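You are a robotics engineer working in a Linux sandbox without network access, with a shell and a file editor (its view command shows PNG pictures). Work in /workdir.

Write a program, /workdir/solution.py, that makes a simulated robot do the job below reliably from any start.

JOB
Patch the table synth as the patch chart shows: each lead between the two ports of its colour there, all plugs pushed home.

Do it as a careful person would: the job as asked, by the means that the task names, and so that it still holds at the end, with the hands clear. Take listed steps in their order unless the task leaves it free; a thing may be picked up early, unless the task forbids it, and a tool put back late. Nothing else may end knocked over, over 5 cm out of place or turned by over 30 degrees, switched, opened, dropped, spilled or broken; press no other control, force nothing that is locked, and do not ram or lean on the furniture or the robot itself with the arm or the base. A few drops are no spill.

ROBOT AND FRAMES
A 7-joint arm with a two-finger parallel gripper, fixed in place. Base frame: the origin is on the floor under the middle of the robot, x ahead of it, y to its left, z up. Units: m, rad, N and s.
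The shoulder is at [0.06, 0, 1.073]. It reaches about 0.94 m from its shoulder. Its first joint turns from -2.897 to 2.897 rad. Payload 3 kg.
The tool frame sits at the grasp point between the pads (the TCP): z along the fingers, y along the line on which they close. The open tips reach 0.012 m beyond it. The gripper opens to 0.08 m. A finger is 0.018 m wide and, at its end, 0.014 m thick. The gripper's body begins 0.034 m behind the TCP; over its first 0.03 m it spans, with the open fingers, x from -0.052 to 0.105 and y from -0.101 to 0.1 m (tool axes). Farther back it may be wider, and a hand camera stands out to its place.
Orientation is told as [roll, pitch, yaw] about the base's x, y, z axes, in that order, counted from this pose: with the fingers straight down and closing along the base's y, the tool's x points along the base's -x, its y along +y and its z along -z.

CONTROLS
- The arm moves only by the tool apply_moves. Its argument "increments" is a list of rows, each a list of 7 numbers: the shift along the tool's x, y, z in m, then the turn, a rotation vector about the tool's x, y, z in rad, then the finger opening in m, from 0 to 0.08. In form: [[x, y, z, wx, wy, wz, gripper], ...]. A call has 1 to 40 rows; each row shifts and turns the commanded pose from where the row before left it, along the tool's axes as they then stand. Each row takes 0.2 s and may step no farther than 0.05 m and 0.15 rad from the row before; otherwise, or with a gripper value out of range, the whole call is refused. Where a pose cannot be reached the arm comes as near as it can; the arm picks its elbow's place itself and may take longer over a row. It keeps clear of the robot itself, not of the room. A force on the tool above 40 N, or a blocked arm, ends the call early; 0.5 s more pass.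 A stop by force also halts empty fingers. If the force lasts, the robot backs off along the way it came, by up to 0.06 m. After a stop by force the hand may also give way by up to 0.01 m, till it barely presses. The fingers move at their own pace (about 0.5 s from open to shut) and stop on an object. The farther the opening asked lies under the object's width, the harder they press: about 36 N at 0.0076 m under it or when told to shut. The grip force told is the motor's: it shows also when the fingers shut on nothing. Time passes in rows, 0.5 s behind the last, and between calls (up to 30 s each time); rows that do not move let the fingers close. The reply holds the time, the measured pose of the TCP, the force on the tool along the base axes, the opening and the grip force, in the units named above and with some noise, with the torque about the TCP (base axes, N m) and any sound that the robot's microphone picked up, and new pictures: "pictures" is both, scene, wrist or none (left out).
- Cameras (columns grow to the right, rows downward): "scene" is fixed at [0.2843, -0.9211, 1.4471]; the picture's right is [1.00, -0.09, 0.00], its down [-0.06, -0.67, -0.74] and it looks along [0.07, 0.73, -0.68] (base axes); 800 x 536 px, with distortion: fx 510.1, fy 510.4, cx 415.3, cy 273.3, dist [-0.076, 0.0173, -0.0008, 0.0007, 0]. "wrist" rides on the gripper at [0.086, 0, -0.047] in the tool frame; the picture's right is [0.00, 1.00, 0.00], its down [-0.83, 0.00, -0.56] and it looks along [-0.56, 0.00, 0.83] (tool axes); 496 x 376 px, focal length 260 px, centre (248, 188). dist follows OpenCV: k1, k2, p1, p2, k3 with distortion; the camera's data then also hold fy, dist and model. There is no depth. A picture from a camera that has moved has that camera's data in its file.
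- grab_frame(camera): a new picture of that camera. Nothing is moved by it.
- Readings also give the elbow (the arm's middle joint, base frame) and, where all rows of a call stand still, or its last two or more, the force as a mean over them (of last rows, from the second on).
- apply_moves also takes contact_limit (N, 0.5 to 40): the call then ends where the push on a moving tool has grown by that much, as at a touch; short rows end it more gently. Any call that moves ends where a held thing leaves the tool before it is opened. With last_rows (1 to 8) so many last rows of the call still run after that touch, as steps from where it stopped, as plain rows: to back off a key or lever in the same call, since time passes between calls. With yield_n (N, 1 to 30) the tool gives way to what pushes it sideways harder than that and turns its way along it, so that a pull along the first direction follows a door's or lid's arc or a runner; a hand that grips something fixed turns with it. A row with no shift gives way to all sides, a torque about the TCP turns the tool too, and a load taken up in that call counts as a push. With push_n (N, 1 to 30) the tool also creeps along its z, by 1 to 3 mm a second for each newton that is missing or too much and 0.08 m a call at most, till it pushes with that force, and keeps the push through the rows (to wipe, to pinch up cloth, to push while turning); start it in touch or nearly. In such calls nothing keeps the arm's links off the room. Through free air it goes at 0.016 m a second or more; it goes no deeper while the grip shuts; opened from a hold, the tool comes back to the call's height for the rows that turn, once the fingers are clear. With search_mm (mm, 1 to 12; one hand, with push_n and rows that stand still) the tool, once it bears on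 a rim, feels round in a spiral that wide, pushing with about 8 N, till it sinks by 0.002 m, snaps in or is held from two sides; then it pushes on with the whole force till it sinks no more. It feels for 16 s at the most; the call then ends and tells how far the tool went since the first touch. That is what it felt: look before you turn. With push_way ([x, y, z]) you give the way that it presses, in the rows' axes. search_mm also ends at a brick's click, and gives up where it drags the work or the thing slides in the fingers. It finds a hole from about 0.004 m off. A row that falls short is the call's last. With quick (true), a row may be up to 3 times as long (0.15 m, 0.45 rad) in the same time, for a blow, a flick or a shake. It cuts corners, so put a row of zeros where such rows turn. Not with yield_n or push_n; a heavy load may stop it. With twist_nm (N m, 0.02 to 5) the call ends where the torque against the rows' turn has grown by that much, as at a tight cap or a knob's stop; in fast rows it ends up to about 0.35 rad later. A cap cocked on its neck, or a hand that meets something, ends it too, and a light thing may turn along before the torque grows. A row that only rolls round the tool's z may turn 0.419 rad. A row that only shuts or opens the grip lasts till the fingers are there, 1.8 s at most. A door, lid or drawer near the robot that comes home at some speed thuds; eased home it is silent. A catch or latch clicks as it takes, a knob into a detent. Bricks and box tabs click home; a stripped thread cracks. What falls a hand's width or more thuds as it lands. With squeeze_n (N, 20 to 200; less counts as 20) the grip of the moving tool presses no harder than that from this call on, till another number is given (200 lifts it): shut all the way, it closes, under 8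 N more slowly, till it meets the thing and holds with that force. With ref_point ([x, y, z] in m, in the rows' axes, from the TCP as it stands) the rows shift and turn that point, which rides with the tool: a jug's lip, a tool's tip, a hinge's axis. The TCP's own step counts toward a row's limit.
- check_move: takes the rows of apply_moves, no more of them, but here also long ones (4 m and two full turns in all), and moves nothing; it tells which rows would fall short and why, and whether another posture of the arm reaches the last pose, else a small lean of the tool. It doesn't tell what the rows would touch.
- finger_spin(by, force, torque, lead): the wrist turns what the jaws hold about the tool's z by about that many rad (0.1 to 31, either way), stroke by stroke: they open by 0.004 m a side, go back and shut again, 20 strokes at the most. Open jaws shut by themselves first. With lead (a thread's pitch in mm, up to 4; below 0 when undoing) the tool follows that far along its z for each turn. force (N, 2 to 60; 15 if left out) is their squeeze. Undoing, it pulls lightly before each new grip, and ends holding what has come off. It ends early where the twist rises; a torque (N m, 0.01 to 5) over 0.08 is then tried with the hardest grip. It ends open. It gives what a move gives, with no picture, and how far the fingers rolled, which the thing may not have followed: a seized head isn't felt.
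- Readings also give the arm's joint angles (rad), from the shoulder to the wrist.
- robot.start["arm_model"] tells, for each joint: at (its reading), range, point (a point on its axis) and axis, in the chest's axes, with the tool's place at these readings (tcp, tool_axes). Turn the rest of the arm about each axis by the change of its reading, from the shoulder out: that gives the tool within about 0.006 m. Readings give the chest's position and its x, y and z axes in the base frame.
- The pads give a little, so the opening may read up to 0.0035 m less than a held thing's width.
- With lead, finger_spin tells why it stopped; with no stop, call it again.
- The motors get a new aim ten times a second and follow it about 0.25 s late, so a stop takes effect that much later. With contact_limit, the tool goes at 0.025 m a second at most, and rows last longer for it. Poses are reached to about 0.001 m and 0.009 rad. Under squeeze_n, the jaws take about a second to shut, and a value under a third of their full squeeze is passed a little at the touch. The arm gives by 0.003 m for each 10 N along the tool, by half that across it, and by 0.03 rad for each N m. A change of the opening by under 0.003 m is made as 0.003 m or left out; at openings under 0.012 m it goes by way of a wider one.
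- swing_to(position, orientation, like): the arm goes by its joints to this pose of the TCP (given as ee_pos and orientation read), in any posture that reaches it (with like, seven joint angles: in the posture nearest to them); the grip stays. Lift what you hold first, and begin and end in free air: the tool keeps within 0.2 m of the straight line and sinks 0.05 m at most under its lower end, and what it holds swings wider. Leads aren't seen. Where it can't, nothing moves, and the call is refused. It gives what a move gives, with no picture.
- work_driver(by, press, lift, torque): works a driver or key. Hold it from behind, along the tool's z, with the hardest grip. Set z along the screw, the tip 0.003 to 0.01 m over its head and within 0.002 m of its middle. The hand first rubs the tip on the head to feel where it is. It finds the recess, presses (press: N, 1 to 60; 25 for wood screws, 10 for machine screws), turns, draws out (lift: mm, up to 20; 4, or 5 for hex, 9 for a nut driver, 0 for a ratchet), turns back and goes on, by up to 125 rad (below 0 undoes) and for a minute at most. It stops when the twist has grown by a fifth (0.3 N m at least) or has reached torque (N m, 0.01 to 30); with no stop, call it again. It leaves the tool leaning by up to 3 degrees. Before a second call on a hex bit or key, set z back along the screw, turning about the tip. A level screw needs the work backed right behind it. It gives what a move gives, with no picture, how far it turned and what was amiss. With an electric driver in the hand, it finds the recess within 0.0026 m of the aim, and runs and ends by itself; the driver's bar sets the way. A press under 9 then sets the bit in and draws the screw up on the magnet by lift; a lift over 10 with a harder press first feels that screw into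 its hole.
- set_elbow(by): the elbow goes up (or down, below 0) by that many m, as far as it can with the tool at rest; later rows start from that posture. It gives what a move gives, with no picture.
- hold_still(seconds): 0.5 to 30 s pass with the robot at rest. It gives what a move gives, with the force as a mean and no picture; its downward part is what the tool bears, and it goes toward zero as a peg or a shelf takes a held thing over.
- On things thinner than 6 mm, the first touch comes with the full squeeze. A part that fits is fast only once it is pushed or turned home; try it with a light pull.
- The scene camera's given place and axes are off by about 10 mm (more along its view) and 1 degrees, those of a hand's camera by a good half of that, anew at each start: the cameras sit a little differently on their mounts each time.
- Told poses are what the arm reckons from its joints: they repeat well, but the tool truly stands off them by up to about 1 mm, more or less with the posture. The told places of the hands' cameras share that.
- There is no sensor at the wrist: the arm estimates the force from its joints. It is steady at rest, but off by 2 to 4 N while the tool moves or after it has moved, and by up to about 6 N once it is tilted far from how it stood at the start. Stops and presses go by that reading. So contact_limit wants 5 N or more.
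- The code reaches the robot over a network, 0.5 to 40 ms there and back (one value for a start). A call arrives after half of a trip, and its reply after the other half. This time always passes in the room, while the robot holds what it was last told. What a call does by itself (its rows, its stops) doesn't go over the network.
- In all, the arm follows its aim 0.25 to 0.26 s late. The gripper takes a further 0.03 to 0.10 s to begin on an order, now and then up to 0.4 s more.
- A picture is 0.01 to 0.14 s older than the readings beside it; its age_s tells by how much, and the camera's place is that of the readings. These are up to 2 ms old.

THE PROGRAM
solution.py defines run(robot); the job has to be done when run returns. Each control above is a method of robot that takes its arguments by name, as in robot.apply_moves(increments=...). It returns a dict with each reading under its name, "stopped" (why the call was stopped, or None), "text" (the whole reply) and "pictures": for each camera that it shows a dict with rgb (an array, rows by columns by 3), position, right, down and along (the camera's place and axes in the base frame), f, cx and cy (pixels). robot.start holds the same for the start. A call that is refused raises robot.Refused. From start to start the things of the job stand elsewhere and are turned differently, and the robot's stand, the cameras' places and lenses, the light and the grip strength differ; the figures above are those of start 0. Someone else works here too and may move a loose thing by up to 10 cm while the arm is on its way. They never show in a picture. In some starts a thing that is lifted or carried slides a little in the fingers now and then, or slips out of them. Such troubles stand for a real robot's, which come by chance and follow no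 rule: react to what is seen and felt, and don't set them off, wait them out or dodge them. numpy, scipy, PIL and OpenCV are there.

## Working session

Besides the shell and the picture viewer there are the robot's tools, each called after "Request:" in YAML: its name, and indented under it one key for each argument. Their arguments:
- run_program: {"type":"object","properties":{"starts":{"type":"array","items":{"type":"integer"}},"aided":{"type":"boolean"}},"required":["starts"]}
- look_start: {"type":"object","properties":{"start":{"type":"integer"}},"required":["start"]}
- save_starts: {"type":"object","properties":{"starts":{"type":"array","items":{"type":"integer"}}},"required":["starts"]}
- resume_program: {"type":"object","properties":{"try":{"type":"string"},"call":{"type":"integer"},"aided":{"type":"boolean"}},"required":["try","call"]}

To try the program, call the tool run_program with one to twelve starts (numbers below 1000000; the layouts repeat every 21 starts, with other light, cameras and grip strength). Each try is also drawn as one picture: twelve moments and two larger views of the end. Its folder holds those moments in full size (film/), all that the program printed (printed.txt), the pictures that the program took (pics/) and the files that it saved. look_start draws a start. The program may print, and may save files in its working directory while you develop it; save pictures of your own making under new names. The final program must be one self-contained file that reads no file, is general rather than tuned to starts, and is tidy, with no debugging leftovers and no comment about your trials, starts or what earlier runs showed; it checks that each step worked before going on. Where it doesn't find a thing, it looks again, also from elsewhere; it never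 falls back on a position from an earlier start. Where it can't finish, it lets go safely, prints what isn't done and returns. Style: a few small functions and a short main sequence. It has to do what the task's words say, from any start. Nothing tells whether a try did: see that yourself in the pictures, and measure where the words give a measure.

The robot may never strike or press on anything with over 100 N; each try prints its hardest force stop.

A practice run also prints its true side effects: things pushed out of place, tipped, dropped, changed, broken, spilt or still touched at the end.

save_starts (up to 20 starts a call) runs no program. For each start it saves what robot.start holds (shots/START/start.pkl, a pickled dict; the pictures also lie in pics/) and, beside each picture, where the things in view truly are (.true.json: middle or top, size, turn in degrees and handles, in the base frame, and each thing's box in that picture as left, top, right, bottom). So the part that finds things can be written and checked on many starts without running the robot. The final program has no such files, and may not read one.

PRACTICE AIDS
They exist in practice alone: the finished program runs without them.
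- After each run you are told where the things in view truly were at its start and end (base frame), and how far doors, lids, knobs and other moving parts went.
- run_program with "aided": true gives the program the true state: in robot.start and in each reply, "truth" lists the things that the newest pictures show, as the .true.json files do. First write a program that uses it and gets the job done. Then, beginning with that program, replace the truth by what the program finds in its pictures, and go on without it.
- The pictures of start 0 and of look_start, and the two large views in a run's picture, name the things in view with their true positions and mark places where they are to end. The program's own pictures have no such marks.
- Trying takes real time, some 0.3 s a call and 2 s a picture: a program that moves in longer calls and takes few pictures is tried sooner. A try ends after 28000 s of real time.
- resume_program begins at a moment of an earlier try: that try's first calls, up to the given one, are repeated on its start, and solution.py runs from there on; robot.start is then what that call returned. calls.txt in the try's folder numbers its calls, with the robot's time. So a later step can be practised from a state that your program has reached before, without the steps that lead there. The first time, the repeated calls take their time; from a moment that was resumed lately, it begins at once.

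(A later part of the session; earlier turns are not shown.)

```bash
cd /workdir && wc -l src/*.py && cat build.sh && cat src/a_geo.py src/b_see.py
```

```text
  144 src/a_geo.py
  192 src/b_see.py
  105 src/c_plug.py
  138 src/d_arm.py
  453 src/e_job.py
   65 src/z_dbg.py
 1097 total
#!/bin/bash
# build.sh [clean|extra files]
cd /workdir
cat src/a_geo.py src/b_see.py src/c_plug.py src/d_arm.py src/e_job.py > sol.py
if [ "$1" = clean ]; then cp sol.py solution.py; else cat sol.py "$@" src/z_dbg.py > solution.py; fi
python3 -c "import ast;ast.parse(open('solution.py').read())"
"""Patches the table synth as its chart shows.

Each plug is picked off the table, turned upright in the fingers against the synth's end wall and pushed
into its port till it snaps. A pose is [x, y, z, roll, pitch, yaw]; the panel's x points away from the
robot, its y to the left.
"""
from itertools import product

import cv2
import numpy as np
from scipy.optimize import least_squares
from scipy.spatial.transform import Rotation

UP = np.array([0.0, 0.0, 1.0])
RANDOM = np.random.default_rng(0)

PORTS = list(product(range(6), range(3)))                     # column from the left, row from the back
GRID = np.array([[1 - row, 2.5 - column, 0] for column, row in PORTS])
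PORT_PITCH, SYNTH_HEIGHT, END_WALL = 0.048, 0.045, 0.160
CHART_PITCH, CHART_RISE, CHART_LEAN = 0.045, 0.1545, np.radians(60)
CORD_LENGTH, BARREL_RADIUS, PIN_RADIUS, MIDDLE_TO_TIP = 0.36, 0.007, 0.00315, 0.047
HUES = {"red": (-3, 22), "orange": (-54, 16), "yellow": (-86, 13),
        "green": (-140, 32), "blue": (127, 28), "purple": (60, 28)}      # middle and half width, degrees
BACK, CREEP = 0.007, 0.0057                                   # grasp behind the barrel's middle; its creep when turned
LAID_OUT = 0.245                                              # from a lead's first port to where its other plug is laid
SHOULDER, WRIST_MIDDLE = np.array([0.06, 0, 1.073]), 0.78     # the wrist turns 2.86 rad either way from its middle
OPEN, EASED, SHUT = 0.08, 0.023, 0.0                          # finger openings


class Trouble(Exception):
    """A step did not work out."""


class Awkward(Trouble):
    """A plug cannot be taken where it lies."""


# ---------------------------------------------------------------- geometry

class Frame:
    def __init__(self, origin, axes):
        self.origin, self.axes = np.asarray(origin, float), axes
        self.yaw = np.arctan2(axes[1, 0], axes[0, 0])

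    def out(self, local):
        return self.origin + np.asarray(local) @ self.axes.T

    def into(self, world):
        return (np.asarray(world) - self.origin) @ self.axes


def turn(vector):
    return Rotation.from_rotvec(vector).as_matrix()


def level(origin, yaw=0.0):
    return Frame(origin, turn(yaw * UP))


def tool(pose):
    return Frame(pose[:3], Rotation.from_euler("xyz", pose[3:]).as_matrix() * [-1, 1, -1])


def placing(local, point, yaw, pitch=0.0, roll=0.0):
    """The pose that brings a point of the tool frame to a point of the room, in the wrist's range of yaw."""
    middle = bearing(point - SHOULDER) + WRIST_MIDDLE
    angles = [roll, pitch, middle + wrap(yaw - middle)]
    return np.r_[point - tool(np.r_[0, 0, 0, angles]).out(local), angles]


def looking(point, distance, yaw, pitch):
    """The pose from which the hand camera shows a point clear of the fingers."""
    seen = np.array([0.086, 0, -0.047]) + distance * np.array([-0.5, 0, 0.866])
    return within_reach(placing(seen, point, easy_yaw(yaw, point), pitch))


def easy_yaw(yaw, point):
    """The nearest yaw that keeps the wrist well off its stops at this point."""
    middle = bearing(point - SHOULDER) + WRIST_MIDDLE
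    return middle + np.clip(wrap(yaw - middle), -2.2, 2.2)


def stretch(pose):
    """How far the wrist is from the shoulder; the arm manages 0.21 to 0.72 m."""
    x, y, z = tool(pose).into(SHOULDER)
    return np.hypot(np.hypot(x, y) - 0.088, z + 0.207)


def within_reach(pose):
    """The pose, shifted toward or away from the robot till it is easy to reach."""
    away = np.r_[heading(bearing(pose[:3] - SHOULDER)), 0, 0, 0]
    shifted = (pose + shift * away for shift in sorted(np.arange(-20, 13) * 0.01, key=abs))
    return next((pose for pose in shifted if 0.245 < stretch(pose) < 0.69), pose)


def hanging(point, yaw):
    """A pose that dangles a lead from a point; the fingers lean outward where that is far."""
    lean = 0.6 * ramp(stretch(np.r_[point, 0, 0, yaw]), 0.62, 0.76)
    aside = bearing(point - SHOULDER) - yaw
    return within_reach(placing(np.zeros(3), point, easy_yaw(yaw, point), -lean * np.cos(aside), lean * np.sin(aside)))


def raised(pose, by):
    return pose + np.r_[by * UP, 0, 0, 0]


def heading(azimuth, rise=0.0):
    return np.stack([np.cos(azimuth) * np.cos(rise), np.sin(azimuth) * np.cos(rise), np.sin(rise) + 0 * azimuth], -1)


def bearing(vector):
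    return np.arctan2(vector[1], vector[0])


def wrap(angle):
    return (angle + np.pi) % (2 * np.pi) - np.pi


def length(vectors):
    return np.linalg.norm(vectors, axis=-1)


def ramp(x, low, high):
    return np.clip((x - low) / (high - low), 0, 1)


def both(*values):
    return np.r_[values, -np.array(values)]


def lattice(frame, half, step):
    u, v = (np.arange(-round(h / step), round(h / step) + 1) * step for h in half)
    return frame.out(np.stack([*np.meshgrid(u, v, indexing="ij"), np.zeros((len(u), len(v)))], -1))


def climb(score, start, spread, rounds=12, tries=60):
    """Maximises score, which rates many rows of parameters at once, by shrinking random steps."""
    best = np.array(start, float)
    for k in range(rounds):
        near = best + RANDOM.normal(size=(tries, len(best))) * spread * 0.8 ** k * (np.arange(tries) > 0)[:, None]
        best = near[np.argsort(-score(near))[:5]].mean(0)
    return float(score(best[None])[0]), best


# ---------------------------------------------------------------- pictures

class View:
    """A hand camera's picture; mount is the camera's shift and turn from where it is said to sit."""

    def __init__(self, picture, mount):
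        self.picture, self.rgb = picture, np.asarray(picture["rgb"])
        axes = np.array([picture["right"], picture["down"], picture["along"]], float).T
        self.camera = Frame(picture["position"] + axes @ mount[:3], axes @ turn(mount[3:]))

    def pixel(self, points):
        seen = self.camera.into(points)
        flat = seen[..., :2] / np.maximum(seen[..., 2:], 1e-3)
        return flat * self.picture["f"] + [self.picture["cx"] - 0.5, self.picture["cy"] - 0.5]

    def sample(self, image, points, outside=0):
        pixels = self.pixel(points).astype(np.float32)
        return cv2.remap(image, pixels[..., 0], pixels[..., 1], cv2.INTER_LINEAR, borderValue=(outside,) * 3)


def smooth(image, sigma):
    return cv2.GaussianBlur(image, (0, 0), sigma)


def peaks(score, least, apart):
    top = (score >= cv2.dilate(score, np.ones((apart, apart), np.uint8))) & (score > least)
    return tuple(np.argwhere(top)[np.argsort(-score[top])].T)


def log_grey(rgb):
    return np.log(rgb.astype(np.float32).mean(-1) + 8)


def tint(rgb, white):
    """Hue in degrees, saturation and brightness, on log scales counted from white."""
    c = np.log(np.asarray(rgb, np.float32) + 10) - np.log(np.float32(white) + 10)
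    u, v = c[..., 0] - c[..., 1], c[..., 2] - c[..., 1]
    return np.degrees(np.arctan2(v, u)), np.hypot(u, v), c.max(-1)


def hue_gap(hue, colour):
    return abs((hue - HUES[colour][0] + 180) % 360 - 180)


def likeness(rgb, white, colour):
    """How well each pixel fits a lead's colour, from 0 to 1."""
    hue, saturation, brightness = tint(smooth(rgb, 0.6), white)
    if colour == "white":
        return ramp(saturation, 0.42, 0.16) * ramp(brightness, -0.75, -0.35)
    like = ramp(hue_gap(hue, colour) / HUES[colour][1], 1.4, 0.8) * ramp(brightness, -1.7, -1.2)
    if colour == "orange":                                    # wood has the same hue, but glows less
        wood = np.float32((hue_gap(hue, colour) < 18) & (saturation > 0.35) & (brightness > -0.8))
        glow = saturation + brightness
        usual = cv2.blur(glow * wood, (91, 91)) / (cv2.blur(wood, (91, 91)) + 0.01)
        return like * ramp(glow - np.clip(usual, 0.2, 0.6), 0.08, 0.36) * ramp(saturation, 0.4, 0.6)
    return like * (ramp(saturation, 0.6, 0.95) if colour == "yellow" else ramp(saturation, 0.3, 0.65))


# ---------------------------------------------------------------- the panel and the chart in pictures

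def ring_score(top, step):
    """How much each place of a picture from above looks like the middle of a port's dark ring."""
    grey = smooth(log_grey(top), 0.5)
    paper = cv2.morphologyEx(grey, cv2.MORPH_CLOSE, np.ones((2 * int(0.0125 / step) + 1,) * 2, np.uint8))
    dark = ramp(paper - grey, 0, 0.3)
    n = int(0.014 / step) + 1
    i, j = np.mgrid[-n:n + 1, -n:n + 1] * step
    sectors = []
    for angle in np.arange(8) * np.pi / 4:
        wedge = np.maximum(np.cos(np.arctan2(j, i) - angle) - 0.8, 0)
        inner, outer = wedge * (abs(np.hypot(i, j) - 0.0065) < 0.002), wedge * (abs(np.hypot(i, j) - 0.0118) < 0.0017)
        sectors.append(cv2.filter2D(dark, -1, np.float32(inner / inner.sum() - outer / outer.sum())))
    return np.sort(sectors, 0)[1:5].mean(0)


def has_header(view, panel):
    """Whether the black band with paper on both sides runs behind the ports."""
    before, band, behind = (view.sample(view.rgb, lattice(Frame(panel.out([x, 0, 0]), panel.axes), (0.004, 0.13), 0.002))
                            for x in (0.062, 0.086, 0.1))
    paper = np.percentile(before.min(-1), 70)
    return np.percentile(band.max(-1), 25) < 0.8 * paper and np.percentile(behind.min(-1), 80) > 0.75 * paper


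def find_port_grid(view, height, least):
    """The frame, scaled to fit, in which at least so many ports show at about this height; else None."""
    eye, axis = view.camera.origin, view.camera.axes[:, 2]
    points = lattice(level(eye + axis * (height - eye[2]) / axis[2]), (0.45, 0.45), 0.0015)
    top = view.sample(view.rgb, points)
    pale = cv2.blur(cv2.cvtColor(top, cv2.COLOR_RGB2HSV)[..., 1], (15, 15)) <= 100
    rings = points[peaks(ring_score(top, 0.0015) * pale, 0.15, 15)][:60]
    most, best = least, None
    for a, b, row in product(rings, rings, (-1, 0, 1)):
        scale = length(a - b) / (5 * PORT_PITCH)
        if abs(scale - 1) < 0.125:
            axes = turn((bearing(a - b) - np.pi / 2) * UP) * scale
            grid = Frame((a + b) / 2 + axes[:, 0] * row * PORT_PITCH, axes)
            miss = length(grid.out(GRID * PORT_PITCH)[:, None] - rings).min(1)
            votes = np.maximum(1 - (miss / 0.007) ** 2, 0).sum()
            if votes > most and has_header(view, grid):
                most, best = votes, grid
    return best


def ring_pixels(view, panel, reach):
    """The pixels of the middles of those rings that show within reach of their places, by port number."""
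    rays, radii = heading(np.arange(32) * np.pi / 16), np.arange(0.0058, 0.0126, 0.0002)
    grey, found = log_grey(view.rgb), {}
    for number, place in enumerate(panel.out(GRID * PORT_PITCH)):
        points = lattice(level(place), (reach + 0.02,) * 2, 0.001)
        score = ring_score(view.sample(view.rgb, points), 0.001)[20:-20, 20:-20]
        middle = points[20:-20, 20:-20].reshape(-1, 3)[score.argmax()]
        profile = view.sample(grey, middle + rays[:, None] * radii[:, None], np.nan)
        rise = np.maximum(np.nan_to_num(profile[:, 4:] - profile[:, :-4]), 0) ** 2
        rise *= (rise > 0.3 * rise.max(1, keepdims=True)) * (np.ptp(profile, axis=1, keepdims=True) < 0.7)
        clear = rise.max(1) > 0.001
        if score.max() < 0.15 or clear.sum() < 20:
            continue
        rim = rise[clear] @ radii[2:-2] / rise[clear].sum(1)
        terms, weights = np.c_[rays[clear, :2], np.ones(len(rim))], np.ones(len(rim))
        for _ in range(8):
            circle = np.linalg.lstsq(terms * weights[:, None], rim * weights, rcond=None)[0]
            weights = 1 / (1 + ((terms @ circle - rim) / 0.0005) ** 2)
        if weights.sum() > 16 and abs(circle[2] - 0.009) < 0.0015:
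            found[number] = view.pixel(middle + [*circle[:2], 0])
    return found


def fit_panel(shots, panel, mount, slack):
    """The panel's frame and the camera's mount that explain the rings in the shots.

    slack tells how far the panel's x, y, z and yaw and the mount's six numbers may be off.
    """
    start = np.r_[panel.origin, panel.yaw, mount]

    def misses(change):
        x = start + change * slack
        ports = level(x[:3], x[3]).out(GRID * PORT_PITCH)
        rows = [View(picture, x[4:]).pixel(ports[list(rings)]) - list(rings.values()) for picture, rings in shots if rings]
        return np.r_[np.vstack(rows).ravel(), change]

    change = np.zeros(10)
    for pixels in (5, 0.5):
        change = least_squares(misses, change, loss="soft_l1", f_scale=pixels).x
    x = start + change * slack
    return level(x[:3], x[3]), x[4:]


def paper_white(view, panel):
    rgb = view.sample(view.rgb, lattice(panel, (0.06, 0.14), 0.004)).reshape(-1, 3)
    rgb = rgb[rgb.min(1) > 0]
    return np.median(rgb[rgb.sum(1) >= np.median(rgb.sum(1))], 0)


def find_chart(view, panel):
    """How well the chart fits, and its frame: from the middle of its foot, x up its face, y to its left."""
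    darkest = smooth(view.rgb.min(-1).astype(np.float32), 1)
    paper = cv2.blur(cv2.dilate(darkest, np.ones((25, 25), np.uint8)), (15, 15))
    ink = np.clip(1.1 - darkest / np.maximum(paper, 60), 0.2, 0.7)
    discs, across = GRID * CHART_PITCH + [CHART_RISE, 0, 0], np.linspace(-0.13, 0.13, 27)
    inked = [list(product(0.235 + both(0.004), across, [0])),
             (discs[:, None] + 0.004 * heading(np.arange(4) * np.pi / 2)).reshape(-1, 3)]
    blank = [list(product(0.235 + both(0.011), across, [0])),
             (discs[:, None] + 0.012 * heading(np.arange(2, 7) * np.pi / 4)).reshape(-1, 3),
             list(product(np.linspace(0.1, 0.24, 15), both(0.14, 0.15, 0.17), [0]))]
    lean, table = turn([0, -CHART_LEAN, 0]), panel.origin[2] - SYNTH_HEIGHT
    marks = np.vstack(inked + blank) @ lean.T
    weights = np.concatenate([np.full(len(part), sign / len(part)) for sign, parts in ((1, inked), (-1, blank)) for part in parts])

    def score(x, image=ink):
        points = marks @ turn(-x[:, 2:] * UP) + np.c_[x[:, :2], np.full(len(x), table)][:, None]
        return view.sample(image, points, 0.7) @ weights + 0.2

    tries = np.array([[*panel.out([x, y, 0])[:2], panel.yaw + yaw] for x, y, yaw in
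                      product(np.arange(0.12, 0.42, 0.008), np.arange(-0.24, 0.24, 0.012), np.arange(-0.6, 0.6, 0.05))])
    rough = np.concatenate([score(part, smooth(ink, 2)) for part in np.array_split(tries, 8)])
    fit, x = max((climb(score, x, [0.005, 0.008, 0.03]) for x in tries[np.argsort(-rough)[:20]]), key=lambda found: found[0])
    return fit, Frame([*x[:2], table], turn(x[2] * UP) @ lean)


def read_patch(view, chart):
    """The ports that the chart marks, by colour."""
    patch, circle = {}, heading(np.arange(16) * np.pi / 8)
    for port, disc in zip(PORTS, GRID * CHART_PITCH + [CHART_RISE, 0, 0]):
        inside, around = (view.sample(view.rgb, chart.out(disc + radius * circle)[None])[0] for radius in (0.003, 0.0125))
        hue, saturation, _ = tint(np.median(inside, 0), np.percentile(around, 75, axis=0))
        if saturation > 0.35:
            patch.setdefault(min(HUES, key=lambda colour: hue_gap(hue, colour)), []).append(port)
        elif np.median(inside) > 0.975 * np.percentile(around, 75):
            patch.setdefault("white", []).append(port)
    return patch
```

```bash
cd /workdir && cat src/c_plug.py src/d_arm.py
```

```text
# ---------------------------------------------------------------- plugs in pictures

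def strip(along, across, weight):
    s, t = np.meshgrid(np.arange(*along, 0.002), across)
    return np.c_[s.ravel(), t.ravel(), np.full(s.size, weight / s.size)]


# Where a plug's colour should and should not show: rows of (toward the pin, across, weight).
OUTLINE = np.vstack([strip((-0.015, 0.016), both(0.0015, 0.004, 0.0056), 0.65),
                     strip((-0.015, 0.016), both(0.0084, 0.0100), -0.45),
                     strip((0.0155, 0.016), both(0.001, 0.003, 0.005), 0.12),
                     strip((-0.0155, -0.015), both(0.003, 0.005), 0.08),
                     strip((0.0185, 0.023), both(0.001, 0.003, 0.005), -0.3),
                     strip((-0.023, -0.0185), both(0.0062, 0.0075), -0.15),
                     strip((-0.030, -0.019), both(0.0007), 0.15)])
CORD = np.vstack([strip((-0.011, 0.012), both(0.0007), 1), strip((-0.011, 0.012), both(0.004, 0.006), -1)])


def outline_score(sights, plugs, outline=OUTLINE):
    """How well plugs, rows of (barrel's x, y, z, pin's azimuth, rise), fit pairs of a view and its likeness."""
    middles, ways = plugs[:, :3], heading(plugs[:, 3], plugs[:, 4])
    along, across, weights = outline.T
    bulge = np.sqrt(np.maximum(BARREL_RADIUS ** 2 - across ** 2, 0)) * np.clip(along / 0.015, -1, 1)
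    scores = []
    for view, like in sights:
        rays = middles - view.camera.origin
        sides = np.cross(ways, rays)
        slant = np.minimum(abs((ways * rays).sum(1)) / length(sides), 2)
        points = (middles[:, None] + (along + slant[:, None] * bulge)[..., None] * ways[:, None]
                  + across[:, None] * (sides / length(sides)[:, None])[:, None])
        scores.append(view.sample(like, points) @ weights)
    return np.mean(scores, 0)


def fit_plug(sights, guess, table):
    """The score and the plug that fit best near the guess; lying flat on the table wins in doubt."""
    def flat(x):
        return np.c_[x[:, :2], np.full(len(x), table + BARREL_RADIUS), x[:, 2], np.zeros(len(x))]

    fits = []
    for start in (guess, guess * [1, 1, 1, 1, -1] + [0, 0, 0, np.pi, 0]):
        score, plug = climb(lambda x: outline_score(sights, x), start, [0.002, 0.002, 0.002, 0.1, 0.1])
        fits.append((score - 0.08, plug))
        score, plug = climb(lambda x: outline_score(sights, flat(x)), plug[[0, 1, 3]], [0.002, 0.002, 0.1], 10, 40)
        fits.append((score, flat(plug[None])[0]))
    return max(fits, key=lambda fit: fit[0])


def find_plugs(sights, table):
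    """The plugs that two views show, as (score, plug), the best first."""
    (view, like), (other_view, other_like) = sights
    eye = view.camera.origin
    points = lattice(level([*eye[:2], table + BARREL_RADIUS]), (0.45, 0.45), 0.002)
    top = view.sample(like, points)
    fits = []
    for spot in points[peaks(smooth(top, 2.2) - 0.6 * smooth(top, 9), 0.2, 5)][:14]:
        ray = spot + np.arange(-0.04, 0.09, 0.002)[:, None] * (eye - spot) / (eye - spot)[2]
        match = other_view.sample(smooth(other_like, 2.5) - 0.6 * smooth(other_like, 10), ray[None])[0]
        best = 0.2
        for middle, rises in ((spot, [0]), (ray[match.argmax()], [-1, -0.5, 0, 0.5, 1])):
            rise, azimuth, along, across = np.array(list(product(rises, np.arange(16) * np.pi / 8, both(0.003, 0.01), (-0.004, 0, 0.004)))).T
            tries = np.c_[middle + heading(azimuth, rise) * along[:, None] + heading(azimuth + np.pi / 2) * across[:, None], azimuth, rise]
            scores = outline_score(sights, tries)
            if scores.max() > best:
                best = scores.max()
                fits.append(fit_plug(sights, tries[scores.argmax()], table))
    found = []
    for score, plug in sorted(fits, key=lambda fit: -fit[0]):
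        gaps = [Frame(other[:3], turn(other[3] * UP) @ turn([0, -other[4], 0])).into(plug[:3]) for _, other in found]
        if score > 0.4 and all(abs(gap[0]) > 0.05 or length(gap[1:]) > 0.01 for gap in gaps):
            found.append((score, plug))
    return found


def find_cord(sights, middle, table):
    """Short stretches of a cord that three views show round a place, as rows like a plug's."""
    floor = lattice(level([*middle[:2], table]), (0.18, 0.18), 0.003).reshape(-1, 3)
    points = floor + np.arange(0.002, 0.14, 0.003)[:, None, None] * UP
    shown = np.min([view.sample(smooth(like, 1) - smooth(like, 6), points) for view, like in sights], 0)
    points = left = points[shown > 0.15][np.argsort(-shown[shown > 0.15])]
    fits = []
    while len(left) and len(fits) < 80:
        near, left = points[length(points - left[0]) < 0.012], left[length(left - left[0]) > 0.012]
        way = np.linalg.svd(near - near.mean(0), full_matrices=False)[2][0]
        guess = [*near.mean(0), bearing(way), np.arctan2(way[2], length(way[:2]))]
        fits.append(climb(lambda x: outline_score(sights, x, CORD), guess, [0.0015] * 3 + [0.25] * 2, 8, 30))
    return [piece for score, piece in fits if min(outline_score([sight], piece[None], CORD) for sight in sights) > 0.4]


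def find_pin(shots, x):
    """Where the held pin shows on the plane at this x of the tool frame: its clearness and its tip's y and z."""
    step = 0.00025
    ys, zs = np.arange(-27, 28) * step, np.arange(0.012, 0.13, 2 * step)
    plane = np.stack([np.full((len(zs), len(ys)), x), *np.meshgrid(ys, zs)], -1)
    edges = 0
    for view, hand in shots:
        image = np.log(view.sample(view.rgb, hand.out(plane)).astype(np.float32) + 10)
        contrast = ramp(length(image[:, 8:] - image[:, :-8]), 0.03, 0.3)
        edges = edges + np.minimum(contrast[:, 25:], contrast[:, :-25]) / len(shots)
    totals = np.cumsum(edges - 0.35, 0)
    gains = (totals - np.minimum.accumulate(totals)) * (zs > 0.04)[:, None]
    row, column = np.unravel_index(gains.argmax(), gains.shape)
    return gains.max() / 48, ys[column] + 16.5 * step, zs[row] + step


# ---------------------------------------------------------------- the arm

class Arm:
    def __init__(self, robot):
        self.robot, self.opening, self.mount, self.snapped = robot, OPEN, np.zeros(6), False
        self.note(robot.start)

    def note(self, reading):
        self.reading = reading
        self.snapped |= "snap" in str(reading.get("heard"))
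        self.pose = placing(np.zeros(3), np.array(reading["ee_pos"]), *reading["orientation"][::-1])
        if reading is not self.robot.start:
            self.pose[5] = self.yaw + wrap(self.pose[5] - self.yaw)
        self.yaw = self.pose[5]
        return reading

    def rows(self, poses, step, swing=0.13):
        rows, last = [], self.pose
        for pose in poses:
            count = int(max(length((pose - last)[:3]) / step, abs(pose - last)[3:].sum() / swing)) + 1
            frames = [tool(last + (pose - last) * k / count) for k in range(count + 1)]
            rows += [[*a.into(b.origin), *Rotation.from_matrix(a.axes.T @ b.axes).as_rotvec()] for a, b in zip(frames, frames[1:])]
            last = pose
        return rows

    def send(self, rows, **options):
        """Runs rows of six numbers; tells whether they ran to their end."""
        for first in range(0, len(rows), 40):
            increments = [[*map(float, row), self.opening] for row in rows[first:first + 40]]
            self.yaw -= sum(row[5] for row in increments)
            if self.note(self.robot.apply_moves(increments=increments, **options))["stopped"]:
                return False
        return True

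    def go(self, *poses, step=0.04, **options):
        return self.send(self.rows(poses, step) + [[0] * 6], **options)

    def arrived(self, pose, slack):
        return length((pose - self.pose)[:3]) < slack and abs(pose - self.pose)[3:].max() < 20 * slack

    def settle(self, pose):
        for _ in range(3):
            if not self.arrived(pose, 0.0006):
                self.go(pose)
        if not self.arrived(pose, 0.004):
            raise Trouble("the arm falls short of a pose")

    def unwind(self):
        """Undoes a twist of the upper arm against the shoulder, high up where the two turn about one axis."""
        joints, facing = list(self.reading["joint angles"]), bearing(self.pose[:3] - SHOULDER)
        if abs(joints[2]) > 1.3:
            pose = np.r_[SHOULDER + 0.56 * heading(facing) + 0.08 * UP, 0, 0, facing + WRIST_MIDDLE]
            self.go(within_reach(np.r_[self.pose[:2], pose[2:]]), pose)
            joints = self.reading["joint angles"]
            self.note(self.robot.swing_to(position=self.reading["ee_pos"], orientation=self.reading["orientation"],
                                          like=[float(facing), 0, 0, joints[3], 0, joints[5], -WRIST_MIDDLE]))

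    def rise(self, by, step=0.02, **options):
        return self.go(raised(self.pose, by), step=step, **options)

    def feel(self, pose, force=6):
        """Goes slowly to the pose; tells whether it got there without a touch."""
        return self.go(pose, step=0.005, contact_limit=force)

    def press(self, force, sway=None):
        """Presses down for a second, swaying the hand or else giving way sideways; tells whether it sank."""
        before = self.pose[2]
        options = dict(push_n=force, push_way=(-UP @ tool(self.pose).axes).tolist(), **({} if sway else {"yield_n": 1}))
        self.send([[*np.divide(sway or (0, 0), 5), 0, 0, 0, 0]] * 5, **options)
        return before - self.pose[2] > 0.001

    def ease(self):
        self.rise(0.0003 * max(self.reading["force"][2], 0))

    def reaches(self, *poses):
        rows = [[*map(float, row), self.opening] for row in self.rows(poses, 0.3, 0.8)]
        return "would fall short" not in self.robot.check_move(increments=rows)

    def grip(self, opening, **options):
        self.opening = opening
        self.send([[0] * 6] * 5, **options)

    def holds_plug(self):
        return self.opening == SHUT and 0.0108 < self.reading["gripper_width"] < 0.0152

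    def look(self):
        return View(self.robot.grab_frame(camera="wrist")["pictures"]["wrist"], self.mount)


def shell(low, high, spacing):
    """Points on the faces of a box."""
    points = np.array(list(product(*(np.linspace(a, b, int((b - a) / spacing) + 2) for a, b in zip(low, high)))))
    return points[((points == low) | (points == high)).any(1)]


HAND = np.vstack([shell([-0.032, -0.103, -0.13], [0.032, 0.103, -0.034], 0.01),      # body
                  shell([-0.052, -0.03, -0.085], [-0.032, 0.03, -0.042], 0.01),      # connector
                  shell([0.032, -0.018, -0.09], [0.11, 0.018, -0.043], 0.01),        # camera
                  shell([0.11, -0.018, -0.09], [0.124, 0.018, -0.055], 0.01),
                  shell([-0.055, -0.055, -0.3], [0.055, 0.055, -0.13], 0.03)])       # wrist
FINGER = shell([-0.009, 0, -0.034], [0.009, 0.014, 0.012], 0.007)
FINGER[:, 1] *= 1 + 0.85 * ramp(FINGER[:, 2], 0.006, -0.034)


def fingers(opening):
    one = FINGER + [0, opening / 2, 0]
    return np.vstack([one, one * [1, -1, 1]])


def standing(pose, opening, height):
    """The pose, raised or lowered till the fingers' lowest point is at this height."""
    return raised(pose, height - tool(pose).out(fingers(opening))[:, 2].min())


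def plug_grasps(plugs):
    """Ways to take plugs, as (cost, pose, opening, plug, (held point, pin's way, held point to tip))."""
    for plug, flip, pitch, roll, skew, back in product(plugs, (0, 1), (0.35, 0.17, 0, -0.17), (0, -0.1, 0.1), (0, *both(0.25, 0.5)), (BACK, -0.003)):
        way, opening = heading(plug[3], plug[4]), EASED + 0.018 * abs(skew)
        point = plug[:3] - back * way
        pose = standing(placing(np.zeros(3), point, plug[3] + np.pi * (1 - flip) + skew, pitch, roll), opening, point[2] - BARREL_RADIUS + 0.0015)
        held_way = (way @ tool(pose).axes) * [1, 0, 1]
        dip = np.arctan2(held_way[2], abs(held_way[0]))
        if dip > -0.1:
            cost = flip + abs(dip - 0.35) + 4 * abs(roll) + 2.5 * abs(skew) + 60 * abs(back - BACK)
            yield cost, pose, opening, plug, (tool(pose).into(point) * [1, 0, 1], held_way / length(held_way), MIDDLE_TO_TIP + back)


def cord_grasps(pieces, floors, ends):
    """Ways to pinch a cord near one of its ends, as (cost, pose, opening, length that will hang, hand's yaw on the end)."""
    for (piece, floor), flip, pitch, roll in product(zip(pieces, floors), (0, 1), (0, 0.3, -0.3), (0, 0.3, -0.3)):
        gap = min((end - piece[:3] for end in ends), key=length)
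        azimuth = piece[3] + np.pi * (gap @ heading(piece[3], piece[4]) < 0)
        pose = placing(np.zeros(3), piece[:3], azimuth + np.pi * flip, pitch, roll)
        if roll == 0 or piece[2] > floor + 0.02:
            cost = 15 * abs(length(gap) - 0.055) + abs(piece[4]) + abs(pitch) + abs(roll) + 0.3 * flip
            yield cost, standing(pose, 0.014, max(piece[2] - 0.008, floor + 0.0015)), 0.014, length(gap) + 0.055, np.pi * flip
```

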